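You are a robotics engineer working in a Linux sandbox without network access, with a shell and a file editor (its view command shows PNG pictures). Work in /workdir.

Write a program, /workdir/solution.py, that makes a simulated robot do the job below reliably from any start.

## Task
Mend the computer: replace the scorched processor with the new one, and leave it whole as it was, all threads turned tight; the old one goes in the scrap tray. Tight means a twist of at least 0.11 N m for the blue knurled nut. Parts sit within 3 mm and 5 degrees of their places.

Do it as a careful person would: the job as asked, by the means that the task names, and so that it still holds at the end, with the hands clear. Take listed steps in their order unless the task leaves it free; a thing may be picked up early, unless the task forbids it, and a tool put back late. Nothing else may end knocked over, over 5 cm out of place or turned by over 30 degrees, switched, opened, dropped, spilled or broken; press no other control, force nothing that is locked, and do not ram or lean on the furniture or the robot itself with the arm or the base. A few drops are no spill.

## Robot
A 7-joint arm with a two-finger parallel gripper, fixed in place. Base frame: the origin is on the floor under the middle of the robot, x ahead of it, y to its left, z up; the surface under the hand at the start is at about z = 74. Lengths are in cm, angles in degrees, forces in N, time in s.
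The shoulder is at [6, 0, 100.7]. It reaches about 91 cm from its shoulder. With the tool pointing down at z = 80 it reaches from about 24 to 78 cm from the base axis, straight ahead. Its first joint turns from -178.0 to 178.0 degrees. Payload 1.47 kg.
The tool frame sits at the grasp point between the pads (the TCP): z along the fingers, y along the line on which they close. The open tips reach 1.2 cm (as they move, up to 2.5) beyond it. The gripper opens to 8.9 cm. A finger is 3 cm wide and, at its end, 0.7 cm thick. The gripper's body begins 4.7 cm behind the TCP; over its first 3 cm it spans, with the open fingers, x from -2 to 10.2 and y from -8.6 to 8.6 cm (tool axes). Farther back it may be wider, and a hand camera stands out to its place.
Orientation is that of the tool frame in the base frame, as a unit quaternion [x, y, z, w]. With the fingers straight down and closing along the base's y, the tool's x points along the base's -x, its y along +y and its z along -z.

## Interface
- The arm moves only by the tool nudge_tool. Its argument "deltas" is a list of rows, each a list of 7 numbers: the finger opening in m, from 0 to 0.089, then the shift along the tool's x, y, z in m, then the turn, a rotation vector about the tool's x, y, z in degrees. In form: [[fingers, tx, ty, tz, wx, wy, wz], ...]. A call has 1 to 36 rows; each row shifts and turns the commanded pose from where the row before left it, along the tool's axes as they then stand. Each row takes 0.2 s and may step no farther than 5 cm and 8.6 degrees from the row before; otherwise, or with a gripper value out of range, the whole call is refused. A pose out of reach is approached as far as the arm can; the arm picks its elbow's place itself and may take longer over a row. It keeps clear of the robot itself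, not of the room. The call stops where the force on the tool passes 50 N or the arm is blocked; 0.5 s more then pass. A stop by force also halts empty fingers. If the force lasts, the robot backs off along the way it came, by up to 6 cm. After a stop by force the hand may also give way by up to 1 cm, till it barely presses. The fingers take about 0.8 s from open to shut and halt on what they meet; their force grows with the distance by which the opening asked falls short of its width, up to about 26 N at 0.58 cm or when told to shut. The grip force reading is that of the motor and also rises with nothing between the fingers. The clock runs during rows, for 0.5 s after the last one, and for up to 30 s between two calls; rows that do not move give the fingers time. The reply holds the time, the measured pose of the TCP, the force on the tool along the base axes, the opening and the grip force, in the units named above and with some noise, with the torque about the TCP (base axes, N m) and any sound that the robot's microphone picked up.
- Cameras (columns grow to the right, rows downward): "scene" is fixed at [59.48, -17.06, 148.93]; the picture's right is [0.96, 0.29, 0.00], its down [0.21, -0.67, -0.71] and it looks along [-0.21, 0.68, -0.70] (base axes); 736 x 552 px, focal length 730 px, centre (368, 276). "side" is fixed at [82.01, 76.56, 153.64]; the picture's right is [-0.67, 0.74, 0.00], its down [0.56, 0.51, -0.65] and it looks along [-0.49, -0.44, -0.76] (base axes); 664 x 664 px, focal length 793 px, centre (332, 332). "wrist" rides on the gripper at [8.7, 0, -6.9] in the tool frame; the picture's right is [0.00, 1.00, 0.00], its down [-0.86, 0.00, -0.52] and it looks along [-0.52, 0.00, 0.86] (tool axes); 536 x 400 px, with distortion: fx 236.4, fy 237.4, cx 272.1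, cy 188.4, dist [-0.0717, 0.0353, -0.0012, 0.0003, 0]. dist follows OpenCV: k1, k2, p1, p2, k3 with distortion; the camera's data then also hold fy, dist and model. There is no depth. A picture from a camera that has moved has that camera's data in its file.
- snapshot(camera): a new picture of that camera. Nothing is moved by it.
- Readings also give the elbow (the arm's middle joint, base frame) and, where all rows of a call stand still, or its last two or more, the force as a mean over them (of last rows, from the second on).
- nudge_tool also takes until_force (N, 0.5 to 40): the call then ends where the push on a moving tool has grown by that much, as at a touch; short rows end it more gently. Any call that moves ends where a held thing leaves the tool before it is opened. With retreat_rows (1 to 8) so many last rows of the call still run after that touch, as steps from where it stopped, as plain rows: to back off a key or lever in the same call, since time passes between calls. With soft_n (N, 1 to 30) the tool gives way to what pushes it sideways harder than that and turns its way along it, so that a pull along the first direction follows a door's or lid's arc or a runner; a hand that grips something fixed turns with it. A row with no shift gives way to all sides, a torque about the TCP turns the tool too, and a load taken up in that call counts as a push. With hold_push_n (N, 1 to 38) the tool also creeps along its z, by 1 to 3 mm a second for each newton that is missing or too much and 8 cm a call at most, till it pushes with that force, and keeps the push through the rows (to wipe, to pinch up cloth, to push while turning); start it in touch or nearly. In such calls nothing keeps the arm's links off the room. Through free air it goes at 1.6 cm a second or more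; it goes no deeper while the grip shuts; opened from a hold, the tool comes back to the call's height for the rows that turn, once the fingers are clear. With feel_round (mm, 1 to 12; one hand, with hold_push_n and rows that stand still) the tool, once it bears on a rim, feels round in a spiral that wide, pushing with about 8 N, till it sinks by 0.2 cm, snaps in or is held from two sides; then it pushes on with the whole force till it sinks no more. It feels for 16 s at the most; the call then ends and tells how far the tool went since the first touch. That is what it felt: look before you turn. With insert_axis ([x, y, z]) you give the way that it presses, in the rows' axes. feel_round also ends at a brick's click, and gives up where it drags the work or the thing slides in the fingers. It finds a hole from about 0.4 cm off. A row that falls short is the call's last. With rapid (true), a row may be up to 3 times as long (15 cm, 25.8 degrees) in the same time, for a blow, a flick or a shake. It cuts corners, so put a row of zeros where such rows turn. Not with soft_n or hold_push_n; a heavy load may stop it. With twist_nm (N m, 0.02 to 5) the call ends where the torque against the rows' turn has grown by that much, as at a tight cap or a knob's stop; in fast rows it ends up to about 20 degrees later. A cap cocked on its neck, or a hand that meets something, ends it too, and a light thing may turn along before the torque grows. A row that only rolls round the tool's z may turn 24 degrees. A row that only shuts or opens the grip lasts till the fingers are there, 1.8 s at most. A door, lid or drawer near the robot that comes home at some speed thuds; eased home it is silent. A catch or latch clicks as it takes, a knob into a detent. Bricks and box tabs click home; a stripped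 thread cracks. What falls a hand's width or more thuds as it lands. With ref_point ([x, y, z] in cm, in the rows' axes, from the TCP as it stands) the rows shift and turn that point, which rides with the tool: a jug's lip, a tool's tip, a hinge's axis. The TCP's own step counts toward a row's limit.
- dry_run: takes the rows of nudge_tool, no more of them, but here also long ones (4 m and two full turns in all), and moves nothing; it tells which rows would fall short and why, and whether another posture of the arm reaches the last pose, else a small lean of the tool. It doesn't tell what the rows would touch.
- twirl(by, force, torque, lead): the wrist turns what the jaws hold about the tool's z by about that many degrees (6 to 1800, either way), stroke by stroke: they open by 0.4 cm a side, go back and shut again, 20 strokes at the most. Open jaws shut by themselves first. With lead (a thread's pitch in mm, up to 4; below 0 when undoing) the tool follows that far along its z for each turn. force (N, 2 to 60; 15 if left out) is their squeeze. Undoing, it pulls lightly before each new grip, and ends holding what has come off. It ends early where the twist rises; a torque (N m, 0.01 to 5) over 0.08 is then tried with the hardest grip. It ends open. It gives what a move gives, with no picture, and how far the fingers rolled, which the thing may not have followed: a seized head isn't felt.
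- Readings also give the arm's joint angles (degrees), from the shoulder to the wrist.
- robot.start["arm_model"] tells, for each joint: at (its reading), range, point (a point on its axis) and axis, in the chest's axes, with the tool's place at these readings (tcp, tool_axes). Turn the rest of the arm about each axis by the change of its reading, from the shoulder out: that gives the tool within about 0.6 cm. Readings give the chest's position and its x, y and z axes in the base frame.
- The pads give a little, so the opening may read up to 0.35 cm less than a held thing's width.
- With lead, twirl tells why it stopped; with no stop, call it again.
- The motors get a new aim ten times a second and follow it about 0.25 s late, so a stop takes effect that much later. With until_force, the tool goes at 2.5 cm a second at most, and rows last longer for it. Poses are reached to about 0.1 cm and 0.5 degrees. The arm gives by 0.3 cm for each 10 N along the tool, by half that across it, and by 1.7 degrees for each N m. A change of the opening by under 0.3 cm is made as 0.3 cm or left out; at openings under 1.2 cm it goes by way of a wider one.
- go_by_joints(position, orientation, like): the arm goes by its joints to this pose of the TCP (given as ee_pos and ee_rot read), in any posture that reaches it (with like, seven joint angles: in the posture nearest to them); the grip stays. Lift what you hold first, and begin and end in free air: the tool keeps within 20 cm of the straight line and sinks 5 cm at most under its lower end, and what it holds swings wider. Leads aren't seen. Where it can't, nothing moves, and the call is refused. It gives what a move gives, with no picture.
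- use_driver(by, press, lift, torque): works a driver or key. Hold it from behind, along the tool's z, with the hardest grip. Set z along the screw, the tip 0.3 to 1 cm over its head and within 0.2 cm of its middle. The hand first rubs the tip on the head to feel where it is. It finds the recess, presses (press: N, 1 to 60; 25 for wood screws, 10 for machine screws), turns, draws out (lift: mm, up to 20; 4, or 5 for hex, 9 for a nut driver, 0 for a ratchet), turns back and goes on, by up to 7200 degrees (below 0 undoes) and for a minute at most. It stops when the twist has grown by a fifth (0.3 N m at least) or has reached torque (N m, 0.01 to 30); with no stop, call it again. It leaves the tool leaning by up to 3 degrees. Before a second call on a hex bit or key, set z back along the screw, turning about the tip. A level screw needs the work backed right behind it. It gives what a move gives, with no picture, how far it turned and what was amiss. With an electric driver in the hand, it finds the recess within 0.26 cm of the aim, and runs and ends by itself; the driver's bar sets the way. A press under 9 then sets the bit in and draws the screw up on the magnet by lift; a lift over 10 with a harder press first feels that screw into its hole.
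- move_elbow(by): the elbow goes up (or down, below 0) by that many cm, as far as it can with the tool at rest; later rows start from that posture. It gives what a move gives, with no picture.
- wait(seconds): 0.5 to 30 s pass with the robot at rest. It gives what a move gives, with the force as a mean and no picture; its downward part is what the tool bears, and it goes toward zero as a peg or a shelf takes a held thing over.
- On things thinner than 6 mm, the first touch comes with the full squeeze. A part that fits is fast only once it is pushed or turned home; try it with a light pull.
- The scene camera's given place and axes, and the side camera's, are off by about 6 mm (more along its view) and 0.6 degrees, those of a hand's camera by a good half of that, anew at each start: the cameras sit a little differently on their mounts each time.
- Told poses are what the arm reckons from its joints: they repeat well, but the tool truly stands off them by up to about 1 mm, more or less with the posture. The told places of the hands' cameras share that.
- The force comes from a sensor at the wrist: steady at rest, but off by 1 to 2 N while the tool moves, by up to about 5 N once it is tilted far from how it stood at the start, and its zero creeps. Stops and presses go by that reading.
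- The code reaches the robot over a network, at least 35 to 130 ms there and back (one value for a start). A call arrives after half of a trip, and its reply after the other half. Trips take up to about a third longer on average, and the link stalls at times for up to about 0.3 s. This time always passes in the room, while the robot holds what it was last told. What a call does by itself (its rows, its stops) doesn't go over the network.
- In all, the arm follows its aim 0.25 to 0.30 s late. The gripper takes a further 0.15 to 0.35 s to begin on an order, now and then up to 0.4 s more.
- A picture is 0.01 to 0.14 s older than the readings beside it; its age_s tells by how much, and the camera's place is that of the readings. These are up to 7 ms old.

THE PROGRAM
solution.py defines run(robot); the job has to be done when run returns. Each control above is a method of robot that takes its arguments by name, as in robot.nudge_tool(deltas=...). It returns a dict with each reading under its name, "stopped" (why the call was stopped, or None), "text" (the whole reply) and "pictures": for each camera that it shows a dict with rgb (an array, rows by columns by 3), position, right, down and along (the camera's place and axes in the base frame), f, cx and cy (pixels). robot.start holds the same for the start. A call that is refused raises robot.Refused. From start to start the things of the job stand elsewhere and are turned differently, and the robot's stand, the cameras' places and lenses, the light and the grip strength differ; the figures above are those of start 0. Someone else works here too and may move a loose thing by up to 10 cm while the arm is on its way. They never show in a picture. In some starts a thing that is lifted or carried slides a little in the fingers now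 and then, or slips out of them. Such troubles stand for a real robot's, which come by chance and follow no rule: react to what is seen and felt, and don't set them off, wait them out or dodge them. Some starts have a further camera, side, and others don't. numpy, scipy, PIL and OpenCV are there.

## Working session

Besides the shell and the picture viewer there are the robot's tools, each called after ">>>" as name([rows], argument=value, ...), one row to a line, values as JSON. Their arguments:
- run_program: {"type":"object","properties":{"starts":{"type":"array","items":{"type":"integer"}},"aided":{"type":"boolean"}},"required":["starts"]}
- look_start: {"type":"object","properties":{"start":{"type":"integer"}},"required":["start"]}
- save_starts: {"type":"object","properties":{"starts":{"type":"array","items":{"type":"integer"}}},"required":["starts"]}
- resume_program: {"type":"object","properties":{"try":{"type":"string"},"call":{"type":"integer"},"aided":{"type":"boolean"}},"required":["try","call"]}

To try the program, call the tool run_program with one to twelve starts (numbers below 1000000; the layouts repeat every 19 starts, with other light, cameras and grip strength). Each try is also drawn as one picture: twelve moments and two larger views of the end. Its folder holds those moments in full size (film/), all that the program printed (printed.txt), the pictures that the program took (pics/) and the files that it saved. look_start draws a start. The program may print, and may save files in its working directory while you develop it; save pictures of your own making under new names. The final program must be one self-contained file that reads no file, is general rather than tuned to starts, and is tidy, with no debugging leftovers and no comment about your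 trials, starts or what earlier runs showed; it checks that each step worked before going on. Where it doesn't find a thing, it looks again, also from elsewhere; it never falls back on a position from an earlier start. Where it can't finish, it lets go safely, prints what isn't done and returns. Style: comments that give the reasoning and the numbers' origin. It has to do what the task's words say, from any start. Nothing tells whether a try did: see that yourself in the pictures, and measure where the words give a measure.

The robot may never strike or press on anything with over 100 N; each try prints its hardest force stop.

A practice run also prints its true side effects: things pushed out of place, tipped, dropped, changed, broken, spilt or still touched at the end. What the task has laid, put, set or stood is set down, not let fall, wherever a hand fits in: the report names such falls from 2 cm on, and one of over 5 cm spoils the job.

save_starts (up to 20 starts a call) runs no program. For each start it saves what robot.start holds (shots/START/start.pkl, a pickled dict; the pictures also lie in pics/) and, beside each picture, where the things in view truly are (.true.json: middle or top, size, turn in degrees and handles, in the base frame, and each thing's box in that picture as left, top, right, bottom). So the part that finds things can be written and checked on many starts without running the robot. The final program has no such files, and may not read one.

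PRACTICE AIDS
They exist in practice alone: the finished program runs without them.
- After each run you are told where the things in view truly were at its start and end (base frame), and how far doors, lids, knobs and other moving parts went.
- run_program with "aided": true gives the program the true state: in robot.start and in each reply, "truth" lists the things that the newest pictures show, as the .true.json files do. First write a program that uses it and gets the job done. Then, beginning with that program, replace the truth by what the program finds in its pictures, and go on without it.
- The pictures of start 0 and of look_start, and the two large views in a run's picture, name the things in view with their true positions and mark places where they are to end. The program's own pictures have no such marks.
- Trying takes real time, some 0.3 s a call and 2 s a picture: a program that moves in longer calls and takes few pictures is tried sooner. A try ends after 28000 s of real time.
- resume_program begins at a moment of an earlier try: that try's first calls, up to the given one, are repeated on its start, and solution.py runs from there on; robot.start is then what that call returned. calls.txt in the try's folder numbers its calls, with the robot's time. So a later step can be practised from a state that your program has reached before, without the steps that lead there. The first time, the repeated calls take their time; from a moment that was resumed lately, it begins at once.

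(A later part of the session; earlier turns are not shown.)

```bash
cd /workdir && ls && wc -l src/*.py && cat build.sh && cat src/a_geometry.py src/b_models.py
```

```text
build.sh
dev
pics
runs
shots
solution.py
src
start0
v
  212 src/a_geometry.py
   75 src/b_models.py
  187 src/c_vision.py
  128 src/d_search.py
  251 src/e_arm.py
  194 src/f_parts.py
  271 src/g_bench.py
  331 src/h_job.py
 1649 total
#!/bin/bash
# build.sh            -> the clean program;  build.sh dev [extra.py] -> with logging hooks
cd /workdir; cat src/*.py > solution.py
[ "$1" = dev ] && cat dev/hooks.py >> solution.py
[ -n "$2" ] && cat dev/$2 >> solution.py
python3 -m py_compile solution.py && rm -rf __pycache__
from collections import namedtuple
from contextlib import suppress
from functools import lru_cache
from itertools import islice

import cv2
import numpy as np
from scipy.optimize import least_squares
from scipy.spatial.transform import Rotation, Slerp

UP = np.array([0.0, 0.0, 1.0])


# ---------------------------------------------------------------- poses

def spin(vector):
    """Rotation matrix (or matrices) of a rotation vector in degrees."""
    return Rotation.from_rotvec(np.radians(np.asarray(vector, float))).as_matrix()


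def spin_of(matrix):
    return np.degrees(Rotation.from_matrix(matrix).as_rotvec())


def pose(place=(0, 0, 0), axes=np.eye(3)):
    """4 x 4 pose; stacks of places or axes give a stack of poses."""
    place, axes = np.asarray(place, float), np.asarray(axes, float)
    T = np.zeros(np.broadcast_shapes(place.shape[:-1], axes.shape[:-2]) + (4, 4))
    T[..., :3, :3], T[..., :3, 3], T[..., 3, 3] = axes, place, 1
    return T


def level(x, y, z, yaw=0.0):
    return pose((x, y, z), spin([0, 0, yaw]))


def step(six):
    """Pose of a small shift (cm) and turn (degrees)."""
    return pose(six[..., :3], spin(six[..., 3:]))


def inverse(T):
    return np.linalg.inv(T)


def apply(T, points):
    """Points (n x 3) as moved by one pose or by each of a stack of poses."""
    return np.asarray(points, float) @ np.swapaxes(T[..., :3, :3], -1, -2) + T[..., None, :3, 3]


def raised(T, by):
    return pose((0, 0, by)) @ T


def freedom(T, spread, axes=np.eye(3)):
    """The six steps by which T may be off: spread gives shifts along and turns about the axes."""
    return np.diag(spread) @ np.kron(np.eye(2), axes.T @ T[:3, :3])


def wrap(angle, period=360):
    return (angle + period / 2) % period - period / 2


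def yaw_of(T):
    return np.degrees(np.arctan2(T[..., 1, 0], T[..., 0, 0]))


def tilt_of(T):
    return np.degrees(np.arccos(np.clip(T[..., 2, 2], -1, 1)))


def length(v):
    return np.linalg.norm(v, axis=-1)


def unit(v):
    return v / np.maximum(length(v), 1e-9)[..., None]


def grid(us, vs):
    return np.stack(np.meshgrid(us, vs), -1).reshape(-1, 2)


# ---------------------------------------------------------------- shapes

class Prism:
    """A convex outline (anticlockwise) drawn out from z0 to z1.

    colours names the colour of the top, the sides and the underside, or of all
    three. sharp tells which of its edges show well in a picture: 'all', 'top' or 'none'.
    """

    def __init__(self, outline, z0, z1, colours, sharp='all'):
        self.outline, self.z0, self.z1 = np.asarray(outline, float), z0, z1
        self.colours = colours.split() * (3 if ' ' not in colours else 1)
        self.sharp = sharp
        n = len(self.outline)
        self.low, self.high = np.c_[self.outline, [z0] * n], np.c_[self.outline, [z1] * n]
        sides = unit(np.cross(np.roll(self.low, -1, 0) - self.low, UP))
        self.normals = np.vstack([UP, -UP, sides])
        self.offsets = np.r_[z1, -z0, np.sum(sides * self.low, 1)]
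        self.middle = (self.low + self.high).mean(0) / 2
        self.radius = length(self.low - self.middle).max()

    def moved(self, u, z):
        return Prism(self.outline + (u, 0), self.z0 + z, self.z1 + z, ' '.join(self.colours), self.sharp)

    def outside(self, points):
        """How far the points lie outside (below 0: inside)."""
        return (points @ self.normals.T - self.offsets).max(-1)

    def edges(self):
        """Each edge's ends, the normals of its two faces, and whether it is rounded."""
        n = len(self.outline)
        for i in range(n if self.sharp != 'none' else 0):
            j, side = (i + 1) % n, self.normals[2 + i]
            yield self.high[i], self.high[j], UP, side, False
            if self.sharp == 'all':
                yield self.low[i], self.low[j], -UP, side, False
                yield self.low[j], self.high[j], side, self.normals[2 + j], n > 4

    def surface(self, spacing):
        """Points spread over the faces, with their normals, areas and colours."""
        def spread(a, b):
            count = max(1, round(abs(b - a) / spacing))
            return a + (b - a) * (np.arange(count) + 0.5) / count

        lo, hi = self.outline.min(0), self.outline.max(0)
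        flat = np.array([(x, y, self.middle[2]) for x in spread(lo[0], hi[0]) for y in spread(lo[1], hi[1])])
        flat = flat[self.outside(flat) < 0.01]
        area = cv2.contourArea(self.outline.astype(np.float32)) / len(flat)
        for x, y, _ in flat:
            yield (x, y, self.z1), UP, area, self.colours[0]
            yield (x, y, self.z0), -UP, area, self.colours[2]
        if self.z1 - self.z0 > 0.05:
            for a, b, normal in zip(self.outline, np.roll(self.outline, -1, 0), self.normals[2:]):
                side = length(b - a)
                cells = [(*(a + (b - a) * s / side), z) for s in spread(0, side) for z in spread(self.z0, self.z1)]
                for cell in cells:
                    yield cell, normal, side * (self.z1 - self.z0) / len(cells), self.colours[1]

    def shell(self, spacing):
        """Points all over the prism, its edges and corners too."""
        ring = np.vstack([np.linspace(a, b, int(np.ceil(length(b - a) / spacing)), endpoint=False)
                          for a, b in zip(self.outline, np.roll(self.outline, -1, 0))])
        heights = np.linspace(self.z0, self.z1, int(np.ceil((self.z1 - self.z0) / spacing)) + 1)
        return [(x, y, z) for z in heights for x, y in ring] + [at for at, normal, _, _ in self.surface(spacing) if normal[2]]


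def box(u0, u1, v0, v1, z0, z1, colours, sharp='all'):
    (u0, u1), (v0, v1) = sorted((u0, u1)), sorted((v0, v1))
    return Prism([(u0, v0), (u1, v0), (u1, v1), (u0, v1)], z0, z1, colours, sharp)


def disc(u, v, radius, z0, z1, colours, sharp='all'):
    n = 16 if radius > 0.7 else 8
    angles = (np.arange(n) + 0.5) * 2 * np.pi / n
    radius /= np.cos(np.pi / n) ** (2 / 3)  # the chords then lie on the circle on average
    return Prism(np.c_[u + radius * np.cos(angles), v + radius * np.sin(angles)], z0, z1, colours, sharp)


class Shape:
    """A thing made of prisms, with the edges and the coloured skin that a camera can see."""

    def __init__(self, prisms, spacing=None):
        self.prisms = prisms
        self.corners = np.vstack([np.vstack([p.low, p.high]) for p in prisms])
        self.radius = length(self.corners).max()
        if spacing:
            self._cut_edges()
            self._spread_skin(spacing)

    def _cut_edges(self):
        """Edges are cut into pieces of up to 7 mm; pieces within another prism are no edges."""
        pieces = []
        for prism in self.prisms:
            for a, b, first, second, rounded in prism.edges():
                count = int(np.ceil(length(b - a) / 0.7))
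                for k in range(count):
                    middle = a + (b - a) * (k + 0.5) / count
                    if all(other.outside(middle) > (0.005 if other.colours == prism.colours else -0.005)
                           for other in self.prisms if other is not prism):
                        pieces.append((middle, (b - a) / count, first, second, rounded))
        self.edge_at, self.edge_along, self.edge_first, self.edge_second, self.edge_round = map(np.array, zip(*pieces))

    def _spread_skin(self, spacing):
        cells = [cell for prism in self.prisms for cell in prism.surface(spacing)]
        at, normal, area, colour = map(np.array, zip(*cells))
        bare = np.all([p.outside(at + 0.008 * normal) > 0 for p in self.prisms], 0)
        self.skin_at, self.skin_normal, self.skin_area, self.skin_colour = at[bare], normal[bare], area[bare], colour[bare]

    def outside(self, points):
        return np.min([prism.outside(points) for prism in self.prisms], 0)

    def shell(self):
        """Points all over the shape; on small prisms they lie too close for a stud to pass between them."""
        points = np.vstack([prism.shell(0.6 if prism.radius < 6 else 1.5) for prism in self.prisms])
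        return points[self.outside(points) > -0.02]

    def cast(self, origin, rays):
        """Distance along unit rays to the shape (inf for a miss), and the prism that is met."""
        depth, met = np.full(len(rays), np.inf), np.full(len(rays), -1)
        for k, prism in enumerate(self.prisms):
            to = prism.middle - origin
            near = np.flatnonzero(rays @ to >= np.sqrt(to @ to - prism.radius ** 2)
                                  if to @ to > prism.radius ** 2 else np.ones(len(rays)))
            slope = rays[near] @ prism.normals.T
            t = (prism.offsets - prism.normals @ origin) / np.where(slope == 0, 1e-12, slope)
            enter, leave = np.where(slope < 0, t, -np.inf).max(1), np.where(slope >= 0, t, np.inf).min(1)
            hit = (enter < leave) & (enter > 0) & (enter < depth[near])
            depth[near[hit]], met[near[hit]] = enter[hit], k
        return depth, met


# ---------------------------------------------------------------- the things of the job

def fingertip(width):
    """How far the fingertips reach beyond the TCP: they swing on 5.5 cm links, from 1.2 cm when open to 2.5."""
    return np.sqrt(5.5 ** 2 - (3.55 - (8.89 - width) / 2) ** 2) - 3.0


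@lru_cache(None)
def hand_shape(width, margin=0.0):
    """The gripper in the tool frame, with the camera on its bracket."""
    tip, half, m = fingertip(width), width / 2, margin
    prisms = [box(-2.1, 2.1, -5.2, 5.2, -8.0, -4.7 + m, 'any'), box(-3.9, 3.9, -5.2, 5.2, -24.0, -8.0, 'any'),
              box(3.9, 11.0, -1.6, 1.6, -11.0, -6.1, 'any')]
    for s in (-1, 1):
        prisms += [box(-1.55 - m, 1.55 + m, s * (half - m), s * (half + 0.7 + m), tip - 3.9, tip + m, 'any'),
                   box(-1.0 - m, 1.0 + m, s * half, s * (half + 1.3 + m), tip - 4.6, tip - 0.9 + m, 'any'),
                   box(-1.55 - m, 1.55 + m, s * min(half + 0.3, 1.6), s * (half + 2.0 + m), -6.5, tip - 3.9 + m, 'any'),
                   box(-1.0 - m, 1.0 + m, s * half, s * (half + 3.6 + m), -7.5, tip - 5.2 + m, 'any'),
                   box(-1.0 - m, 1.0 + m, s * half, s * (half + 4.2), -10.0, -4.9 + m, 'any')]
    return Shape(prisms)


@lru_cache(None)
def hand_points(width):
    return hand_shape(width).shell()


def case_shape():
    """Origin on the table under the socket; u runs along the studs, v toward the ports."""
    prisms = [box(-10, 10, -9.55, 9.55, 0, 0.3, 'any', 'none'), box(-9.2, 9.2, -8.7, 8.7, 1.44, 1.6, 'board', 'none'),
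              box(-10, 10, -9.55, -9.3, 0, 2.6, 'any', 'none'), box(-10, 10, 9.3, 9.55, 0, 6.0, 'any', 'none'),
              box(8.3, 8.55, -7.7, 5.3, 1.6, 4.0, 'any', 'none'),  # memory
              box(-0.58, 4.58, -8.35, -7.47, 1.6, 2.5, 'grey', 'top'),  # power plug
              disc(-6.21, -6.81, 0.93, 1.6, 1.88, 'grey any any', 'top'),  # coin cell
              Prism([(-3.9, -3.93), (-1.84, -3.93), (-3.9, -1.87)], 1.6, 1.61, 'yellow', 'top'),
              box(-2.5, 2.5, -2, 2, 1.6, 2.44, 'grey', 'none'), box(-1.7, 1.7, -1.7, 1.7, 2.44, 2.45, 'yellow', 'top')]
    prisms += [box(u0, u1, 6.5, 8.67, 1.6, top, 'grey any any', 'top') for u0, u1, top in  # ports
               ((-8.3, -5.3, 4.5), (-3.9, -2.1, 3.9), (-1.3, 0.5, 3.9), (1.22, 4.4, 2.9), (5.8, 7.4, 3.5))]
    prisms += [disc(-8.2, 3.8 - 1.3 * k, 0.4, 1.6, 2.5, 'any', 'top') for k in range(7)]  # capacitors
    for s in (-1, 1):
        prisms += [box(9.72 * s, 10 * s, -9.55, 9.55, 0, 2.6, 'any', 'none'), disc(4.6 * s, 0, 0.25, 1.6, 9.3, 'any', 'none')]
        for t in (-1, 1):  # the socket's corner posts
            prisms += [box(1.3 * s, 2.5 * s, 2.06 * t, 2.5 * t, 1.6, 2.75, 'grey', 'top'),
                       box(2.06 * s, 2.5 * s, 1.3 * t, 2.06 * t, 1.6, 2.75, 'grey', 'top')]
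    return Shape(prisms, 1.0)


def tray_shape():
    """The walls taper toward the foot, so only the rim is a true edge."""
    prisms = [box(-5.9, 5.9, -4.4, 4.4, 0, 0.4, 'red', 'none')]
    for s in (-1, 1):
        prisms += [box(5.9 * s, 6.5 * s, -4.6, 4.6, 0.9, 2.5, 'red', 'top'), box(-6.1, 6.1, 4.4 * s, 5 * s, 0.9, 2.5, 'red', 'top')]
    return Shape(prisms, 1.0)


CASE, TRAY = case_shape(), tray_shape()
CARRIER = Shape([box(-4.25, 4.25, -4.25, 4.25, 0, 0.4, 'pink'), box(-1.4, 1.4, -1.4, 1.4, 0.4, 1.8, 'any', 'none')], 0.8)
NUT = Shape([disc(0, 0, 1.29, -0.2, 0.73, 'nut'), disc(0, 0, 0.7, -0.75, -0.2, 'nut'),
             disc(0, 0, 0.31, -0.76, 0.74, 'any')], 0.4)
FAN = Shape([box(-2.48, 2.48, -2.48, 2.48, -0.9, 0.89, 'dark'), box(-5.48, 5.48, -1.08, 1.08, 0.5, 0.89, 'dark'),
             disc(0, 0, 2.1, 0.89, 0.9, 'blades', 'none')], 0.6)
BLOCK = Shape([box(-2.5, 2.5, -2.5, 2.5, -1.69, 1.72, 'fins any any'), box(-2.49, 2.49, -2.49, 2.49, -1.7, -1.69, 'copper', 'none'),
               box(-5.51, 5.51, -1.09, 1.09, -1.4, -1.15, 'grey')], 0.6)
CHIP = Shape([box(-2, 2, -2, 2, -0.275, -0.2, 'chip', 'top'), box(-1.77, 1.77, -1.77, 1.77, -0.2, 0.15, 'grey any any', 'top'),
              Prism([(-1.76, -1.76), (-0.41, -1.76), (-1.76, -0.41)], 0.15, 0.16, 'yellow', 'top')], 0.4)
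SCORCHED = Shape(CHIP.prisms + [disc(0, 0, 1.35, 0.15, 0.16, 'any', 'none')], 0.4)

# Where the parts' middles sit in the case.
CHIP_SEAT, BLOCK_SEAT, FAN_SEAT = level(0, 0, 2.76), level(0, 0, 4.72), level(0, 0, 7.32)
NUT_SEATS = level(-4.6, 0, 9.0), level(4.6, 0, 9.0)
COMPUTER = Shape(CASE.prisms + [prism.moved(seat[0, 3], seat[2, 3]) for shape, seat in
                                ((BLOCK, BLOCK_SEAT), (FAN, FAN_SEAT), (NUT, NUT_SEATS[0]), (NUT, NUT_SEATS[1]))
                                for prism in shape.prisms], 1.3)
```

```bash
cd /workdir && cat src/c_vision.py src/d_search.py
```

```text
# ---------------------------------------------------------------- pictures

def ramp(x, off, on):
    return np.clip((x - off) / (on - off), 0, 1)


def sample(image, pixels):
    """Bilinear values of an image at pixels (... x 2); 0 outside it."""
    flat = pixels.reshape(-1, 2).astype(np.float32)
    grid = np.vstack([flat, np.zeros((-len(flat) % 1024, 2), np.float32)]).reshape(-1, 1024, 2)
    values = cv2.remap(image, grid, None, cv2.INTER_LINEAR).reshape(len(grid) * 1024, -1)
    return values[:len(flat)].reshape(pixels.shape[:-1] + image.shape[2:])


def colour_layers(image):
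    """How well each pixel fits each colour of the job, from 0 to 1.

    Colours are told by the log ratios of red and blue to green, which shade leaves nearly alone. The limits
    lie between the ranges that the materials show under warm and cool, dim and bright light.
    """
    logs = np.log(image + 10)
    red, blue, bright = logs[..., 0] - logs[..., 1], logs[..., 2] - logs[..., 1], image.max(2)
    green = ramp(red, -0.12, -0.24) * ramp(blue, 0.15, 0.02)
    bluish = ramp(blue, 0.12, 0.3) * ramp(red, 0.05, -0.05)
    mat_level = np.median(np.append(bright[(green > 0.9) & (bright > 40)], 100))
    # The nut's blue is greener than the board's by a third, and the board is the commonest blue.
    hue = -red / np.maximum(blue, 0.1)
    hue /= np.clip(np.median(np.append(hue[(blue > 0.4) & (bright > 50)], 0.65)), 0.5, 0.75)
    neutral = ramp(np.abs(red - 0.02), 0.22, 0.12) * ramp(np.abs(blue + 0.05), 0.3, 0.18)
    grey = cv2.cvtColor(image, cv2.COLOR_RGB2GRAY)
    ribbed = cv2.GaussianBlur(np.abs(grey - cv2.GaussianBlur(grey, (0, 0), 2)), (0, 0), 2) / mat_level
    layers = {'mat': green * ramp(bright / mat_level, 0.4, 0.6),
              'chip': green * ramp(bright / mat_level, 0.8, 0.55),
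              'nut': bluish * ramp(hue, 1.15, 1.35),
              'board': bluish * ramp(hue, 1.35, 1.15),
              'red': ramp(red, 0.45, 0.7) * ramp(blue, -0.5, -0.3),
              'pink': ramp(red, 0.2, 0.35) * ramp(red, 0.85, 0.7) * ramp(blue, -0.1, 0.0),
              'yellow': ramp(blue, -0.3, -0.5) * ramp(red, 0.55, 0.4),
              'copper': ramp(blue, -0.25, -0.45) * ramp(red, 0.25, 0.4),
              'dark': ramp(bright / mat_level, 0.55, 0.35) * ramp(blue, 0.45, 0.25) * ramp(red, -0.35, -0.15),
              'grey': neutral * ramp(bright / mat_level, 0.3, 0.5),
              'fins': ramp(ribbed, 0.03, 0.08) * (1 - np.maximum(green, ramp(blue, 0.35, 0.5)))}
    layers['blades'] = np.maximum(layers['red'], 0.5 * layers['dark'])
    return layers


def told_camera(picture):
    axes = np.array([picture['right'], picture['down'], picture['along']], float).T
    return pose(picture['position'], Rotation.from_matrix(axes).as_matrix())


class View:
    """A picture with its camera's pose; for the wrist camera also the hand that shows in it."""

    def __init__(self, picture, camera, tool=None, width=None):
        self.camera = camera
        self.focal = np.array([picture['f'], picture.get('fy', picture['f'])], float)
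        self.centre = np.array([picture['cx'], picture['cy']], float)
        self.dist = np.array(picture.get('dist', np.zeros(5)), float)
        self.image = cv2.GaussianBlur(np.asarray(picture['rgb'], np.float32), (0, 0), 0.6)
        self.size = np.array(self.image.shape[1::-1])
        self.layers, self.soft = colour_layers(self.image), {1: self.image}
        self.tool = tool
        self.hand = [] if tool is None else [(hand_shape(round(width, 2), 0.12), tool)]

    @property
    def place(self):
        return self.camera[:3, 3]

    def blurred(self, blur):
        if blur not in self.soft:
            self.soft[blur] = cv2.GaussianBlur(self.image, (0, 0), 0.7 * blur)
        return self.soft[blur]

    def project(self, points, camera=None):
        camera = self.camera if camera is None else camera
        d = (points - camera[:3, 3]) @ camera[:3, :3]
        depth = np.maximum(d[..., 2], 0.01)
        x, y = d[..., 0] / depth, d[..., 1] / depth
        k1, k2, p1, p2, _ = self.dist
        r2 = np.minimum(x * x + y * y, 3)  # far outside the picture the lens's polynomial is not valid
        k = 1 + r2 * (k1 + r2 * k2)
        bent = np.stack([x * k + 2 * p1 * x * y + p2 * (r2 + 2 * x * x),
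                         y * k + p1 * (r2 + 2 * y * y) + 2 * p2 * x * y], -1)
        return bent * self.focal + self.centre

    def rays(self, pixels):
        flat = ((pixels - self.centre) / self.focal).reshape(-1, 1, 2)
        flat = cv2.undistortPoints(flat, np.eye(3), self.dist).reshape(-1, 2)
        return unit(np.c_[flat, np.ones(len(flat))]) @ self.camera[:3, :3].T

    def within(self, pixels, border=4):
        return np.all((pixels > border) & (pixels < self.size - border), -1)

    def depth(self, rays, things):
        """Distance along the rays to the nearest of the things, which are (shape, pose) pairs."""
        depths = [shape.cast(apply(inverse(T), [self.place])[0], rays @ T[:3, :3])[0] for shape, T in things]
        return np.min(depths + [np.full(len(rays), np.inf)], 0)

    def edges(self, shape, T, others):
        """The pieces of the shape's edges that this picture shows."""
        to_camera = apply(inverse(T), [self.place])[0] - shape.edge_at
        first, second = (np.sum(unit(to_camera) * n, 1) > 0 for n in (shape.edge_first, shape.edge_second))
        index = np.flatnonzero(np.where(shape.edge_round, first != second, first | second))
        ends = [apply(T, shape.edge_at[index] + s * shape.edge_along[index]) for s in (-0.4, 0.4)]
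        pixels = [self.project(end) for end in ends]
        seen = self.within(pixels[0]) & self.within(pixels[1]) & (length(pixels[1] - pixels[0]) > 0.8)
        for end in ends:
            way = end - self.place
            seen &= self.depth(unit(way), [(shape, T)] + others + self.hand) > length(way) - 0.06
        return index[seen]

    def trace(self, shape, T, index):
        """Four pixels along each piece of edge, and the direction across it."""
        points = shape.edge_at[index, None] + np.array([-0.36, -0.12, 0.12, 0.36])[:, None] * shape.edge_along[index, None]
        pixels = self.project(apply(T, points.reshape(-1, 3))).reshape(T.shape[:-2] + (len(index), 4, 2))
        return pixels, unit(pixels[..., 3, :] - pixels[..., 0, :])[..., ::-1] * (1, -1)

    def measure(self, shape, T, others, reach):
        """Where the picture has the shape's edges, looked for within reach pixels across each piece.

        Gives the pieces' middles on the shape, their pixels, the directions across and weights.
        """
        index = self.edges(shape, T, others)
        if not len(index):
            return np.zeros((0, 3)), np.zeros((0, 2)), np.zeros((0, 2)), np.zeros(0)
        pixels, across = self.trace(shape, T, index)
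        offsets = np.arange(-reach - 0.75, reach + 0.8, 0.25)
        profile = sample(self.image, pixels[:, :, None] + offsets[:, None] * across[:, None, None]).mean(1)
        slope, offsets = length(profile[:, 4:] - profile[:, :-4]), offsets[2:-2]
        peak = (slope[:, 1:-1] >= slope[:, :-2]) & (slope[:, 1:-1] >= slope[:, 2:])
        worth = peak * np.sqrt(slope[:, 1:-1]) * np.exp(-0.5 * (offsets[1:-1] / reach) ** 2)
        best, rows = worth.argmax(1) + 1, np.arange(len(index))
        a, b, c = (slope[rows, best + k] for k in (-1, 0, 1))
        found = offsets[best] + 0.125 * np.clip((c - a) / np.maximum(2 * b - a - c, 1e-3), -1, 1)
        weight = (worth.max(1) > 0) * ramp(b, 5, 25)  # grain alone makes slopes of up to about 5 levels a pixel
        middle = self.project(apply(T, shape.edge_at[index]))
        return shape.edge_at[index], middle + found[:, None] * across, across, weight


def misses(view, T, measured, camera=None):
    """By how many pixels a pose misses measured edges."""
    at, pixels, across, _ = measured
    return np.sum((view.project(apply(T, at), camera) - pixels) * across, 1)


def polish(views, shape, T, steps, others, q=np.zeros(6), reaches=(1.5, 1.0)):
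    """Fit a pose to the edges in the pictures, from T moved by q times the steps by which it may be off.

    Gives the pose and the share of the edges in view that lie within 0.7 pixels of it.
    """
    for reach in reaches:
        measured = [view.measure(shape, T @ step(q @ steps), others, reach) for view in views]
        weight = np.concatenate([m[3] for m in measured])

        def miss(q):
            return np.concatenate([misses(view, T @ step(q @ steps), m) for view, m in zip(views, measured)])

        for _ in range(4):  # Gauss-Newton; an edge is good to about half a pixel, and one far off counts little
            r = miss(q)
            J = np.array([miss(q + 0.01 * e) - r for e in np.eye(6)]).T / 0.01
            w = weight / 0.5 ** 2 / (1 + (r / (0.4 * reach)) ** 2)
            q = q - np.linalg.solve(J.T * w @ J + np.eye(6), J.T * w @ r + q)
    return T @ step(q @ steps), np.sum((np.abs(miss(q)) < 0.7) * (weight > 0.1)) / max(len(weight), 12)


def calibrate(views, shape, seen_at, height=None):
    """The wrist camera's true pose on the tool, and where a level shape stands.

    seen_at is the shape's pose as each picture alone has it. Turning the hand between the pictures tells
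    the mount from the shape's place, save in height; a height that was felt settles that too.
    """
    told = inverse(views[0].tool) @ views[0].camera
    measured = [view.measure(shape, T, [], 1.0) for view, T in zip(views, seen_at)]

    def errors(x):
        mount, T, slips = told @ step(x[:6]), level(*x[6:10]), x[10:].reshape(-1, 6)
        edges = [misses(view, T, m, view.tool @ step(slip) @ mount) * np.sqrt(m[3]) / 0.5
                 for view, m, slip in zip(views, measured, slips)]
        felt = [] if height is None else [(x[8] - height) / 0.003]
        # The mount is off by about 0.4 cm and 0.4 degrees, a reading of the tool's pose by 0.02 cm and 0.06 degrees.
        return np.concatenate(edges + [x[:6] / 0.4, (slips / np.repeat([0.02, 0.06], 3)).ravel(), felt])

    x = least_squares(errors, np.r_[np.zeros(6), seen_at[0][:3, 3], yaw_of(seen_at[0]), np.zeros(6 * len(views))]).x
    return told @ step(x[:6]), level(*x[6:10])


# ---------------------------------------------------------------- finding things

class Evidence:
    """What a picture says for a shape being here or there, given the other things known to be in it."""

    def __init__(self, view, shape, others):
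        self.view, self.shape, self.others = view, shape, list(others)
        layers = view.layers
        self.depth, behind = self._backdrop()
        explained = sum(layers[name] * (behind == name) for name in layers)
        names, self.kind = np.unique(shape.skin_colour, return_inverse=True)
        self.worth = shape.skin_area * np.where(shape.skin_colour == 'yellow', 4, 1)  # a small mark, but a rare colour
        self.share = np.bincount(self.kind, self.worth) * (names != 'any')
        maps = []
        for name in names:
            if name == 'any':  # mirroring metal has no colour of its own: it merely hides what is behind it
                maps.append(0.4 * (1 - 2 * explained) * (behind != 'any'))
            else:  # a colour that the backdrop may have as well counts less
                usual = np.maximum(explained, (behind == 'any') & (name in ('grey', 'dark', 'fins', 'chip')))
                maps.append(layers[name] * (1 - 0.7 * usual) - (1 - layers[name]) * (0.3 + 0.7 * explained))
        self.maps = np.array(maps, np.float32)
        self.maps[:, [0, -1]] = self.maps[:, :, [0, -1]] = 0  # all beyond the picture is clipped onto its rim

    def _backdrop(self):
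        """Depth and colour of the known things at each pixel, cast at every third."""
        view = self.view
        columns, rows = (np.arange(1, n + 2, 3.0) for n in view.size)
        rays = view.rays(grid(columns, rows))
        depth, colour = np.full(len(rays), np.inf), np.full(len(rays), 'any', 'U6')
        for shape, T in self.others + view.hand:
            origin, local = apply(inverse(T), [view.place])[0], rays @ T[:3, :3]
            d, met = shape.cast(origin, local)
            near = np.flatnonzero(d < depth)
            top = origin[2] + d[near] * local[near, 2] > np.array([p.z1 for p in shape.prisms])[met[near]] - 1e-3
            depth[near], colour[near] = d[near], np.array([p.colours for p in shape.prisms])[met[near], np.where(top, 0, 1)]
        return (a.reshape(len(rows), -1).repeat(3, 0).repeat(3, 1)[:view.size[1], :view.size[0]] for a in (depth, colour))

    def at(self, points, kind):
        """The evidence at points, and whether nothing known hides them."""
        x, y = np.moveaxis(np.clip(np.rint(self.view.project(points)), 0, self.view.size - 1).astype(int), -1, 0)
        return self.maps[kind, y, x], length(points - self.view.place) < self.depth[y, x] + 0.5

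    def colour(self, poses):
        """Evidence summed over the pixels that each pose would cover, in units of the shape's usual outline."""
        points = apply(poses, self.shape.skin_at)
        way = self.view.place - points
        distance = length(way)
        facing = np.sum(way * (self.shape.skin_normal @ np.swapaxes(poses[..., :3, :3], -1, -2)), -1) / distance
        values, seen = self.at(points, self.kind)
        area = np.maximum(facing, 0) * self.worth * (distance.mean() / distance) ** 2
        return np.sum(area * values * seen, -1) / (0.3 * self.shape.skin_area.sum())

    def outline(self, poses, index, blur):
        """Mean contrast across the given pieces of edge, from 0 to 1, for each pose."""
        if not len(index):
            return np.zeros(len(poses))
        pixels, across = self.view.trace(self.shape, poses, index)
        image = self.view.blurred(blur)
        side = blur * across[..., None, :]
        contrast = length((sample(image, pixels + side) - sample(image, pixels - side)).mean(-2))
        return np.sum(contrast / (contrast + 30), -1) / max(len(index), 12)


class Fit:
    """A pose for a shape, found round T, and how well the pictures bear it out."""

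    def __init__(self, evidence, T, steps):
        shape, others = evidence[0].shape, evidence[0].others
        self.pose, self.share = polish([e.view for e in evidence], shape, T, steps, others, climb(evidence, T, steps))
        self.colour = np.mean([e.colour(self.pose[None]) for e in evidence])
        self.outline = np.mean([e.outline(self.pose[None], e.view.edges(shape, self.pose, others), 1) for e in evidence])
        self.score = self.colour + 1.5 * self.outline + self.share


def climb(evidence, T, steps, rounds=9, count=120):
    """Search round a pose by drawing poses and closing in on the best; colour leads at first, edges at the end.

    Gives the multiples of the steps that lead to it.
    """
    rng = np.random.default_rng(0)
    mean, scatter = np.zeros(6), np.eye(6)
    for k in range(rounds):
        if k % 3 == 0:
            index = [e.view.edges(e.shape, T @ step(mean @ steps), e.others) for e in evidence]
        q = mean + rng.standard_normal((count, 6)) @ np.linalg.cholesky(scatter).T
        q[0] = mean
        poses = T @ step(q @ steps)
        blur = 2 if k < rounds // 2 else 1
        score = sum(e.colour(poses) + 1.5 * e.outline(poses, i, blur) for e, i in zip(evidence, index)) / len(evidence)
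        best = q[np.argsort(0.003 * np.sum(q[:, steps.any(1)] ** 2, 1) - score)[:count // 8]]
        scatter = 0.3 * scatter + 0.56 * (best - mean).T @ (best - mean) / len(best)
        mean = best.mean(0)
    return mean


def likely_places(evidence, places, count):
    """The few of many places round which the shape's colours gather best, whichever way it is turned."""
    shape = evidence[0].shape
    core = min(np.ptp(shape.corners, axis=0)[:2]) / 2
    angles = np.radians(np.arange(0, 360, 45))
    ring = np.c_[np.cos(angles), np.sin(angles), 0 * angles]
    inner, outer = np.vstack([0.3 * core * ring[::2], 0.75 * core * ring]), (1.5 * core + 0.5) * ring
    score = 0
    for e in evidence:
        for offsets, weight in ((inner, 1), (outer, -0.6)):
            values, seen = e.at(places[:, None] + offsets, slice(None))
            score = score + weight * np.mean(np.tensordot(e.share, np.maximum(values, 0), 1) * seen, 1)
    chosen = []
    for _ in range(count):
        chosen.append(places[np.argmax(score)])
        score[length((places - chosen[-1])[:, :2]) < max(core, 1.5)] = -np.inf
    return chosen


def hunt(evidence, places, turns, spread, keep):
    """Fits of a shape near any of a few places and at any of the turns (poses about the origin), best first."""
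    rng = np.random.default_rng(0)
    tries = np.repeat(turns, max(1, 600 // len(turns)), 0)
    poses = np.concatenate([pose(place) @ step(rng.standard_normal((len(tries), 6)) * spread) @ tries for place in places])
    score = sum(np.concatenate([e.colour(some) for some in np.array_split(poses, 8)]) for e in evidence)
    fits = []
    for _ in range(keep):  # each start differs from the others by 2 cm or 40 degrees
        T = poses[np.argmax(score)]
        score[(length(poses[:, :3, 3] - T[:3, 3]) < 2) & (length(spin_of(T[:3, :3].T @ poses[:, :3, :3])) < 40)] = -np.inf
        fits.append(Fit(evidence, T, freedom(T, spread)))
    return sorted(fits, key=lambda fit: -fit.score)
```

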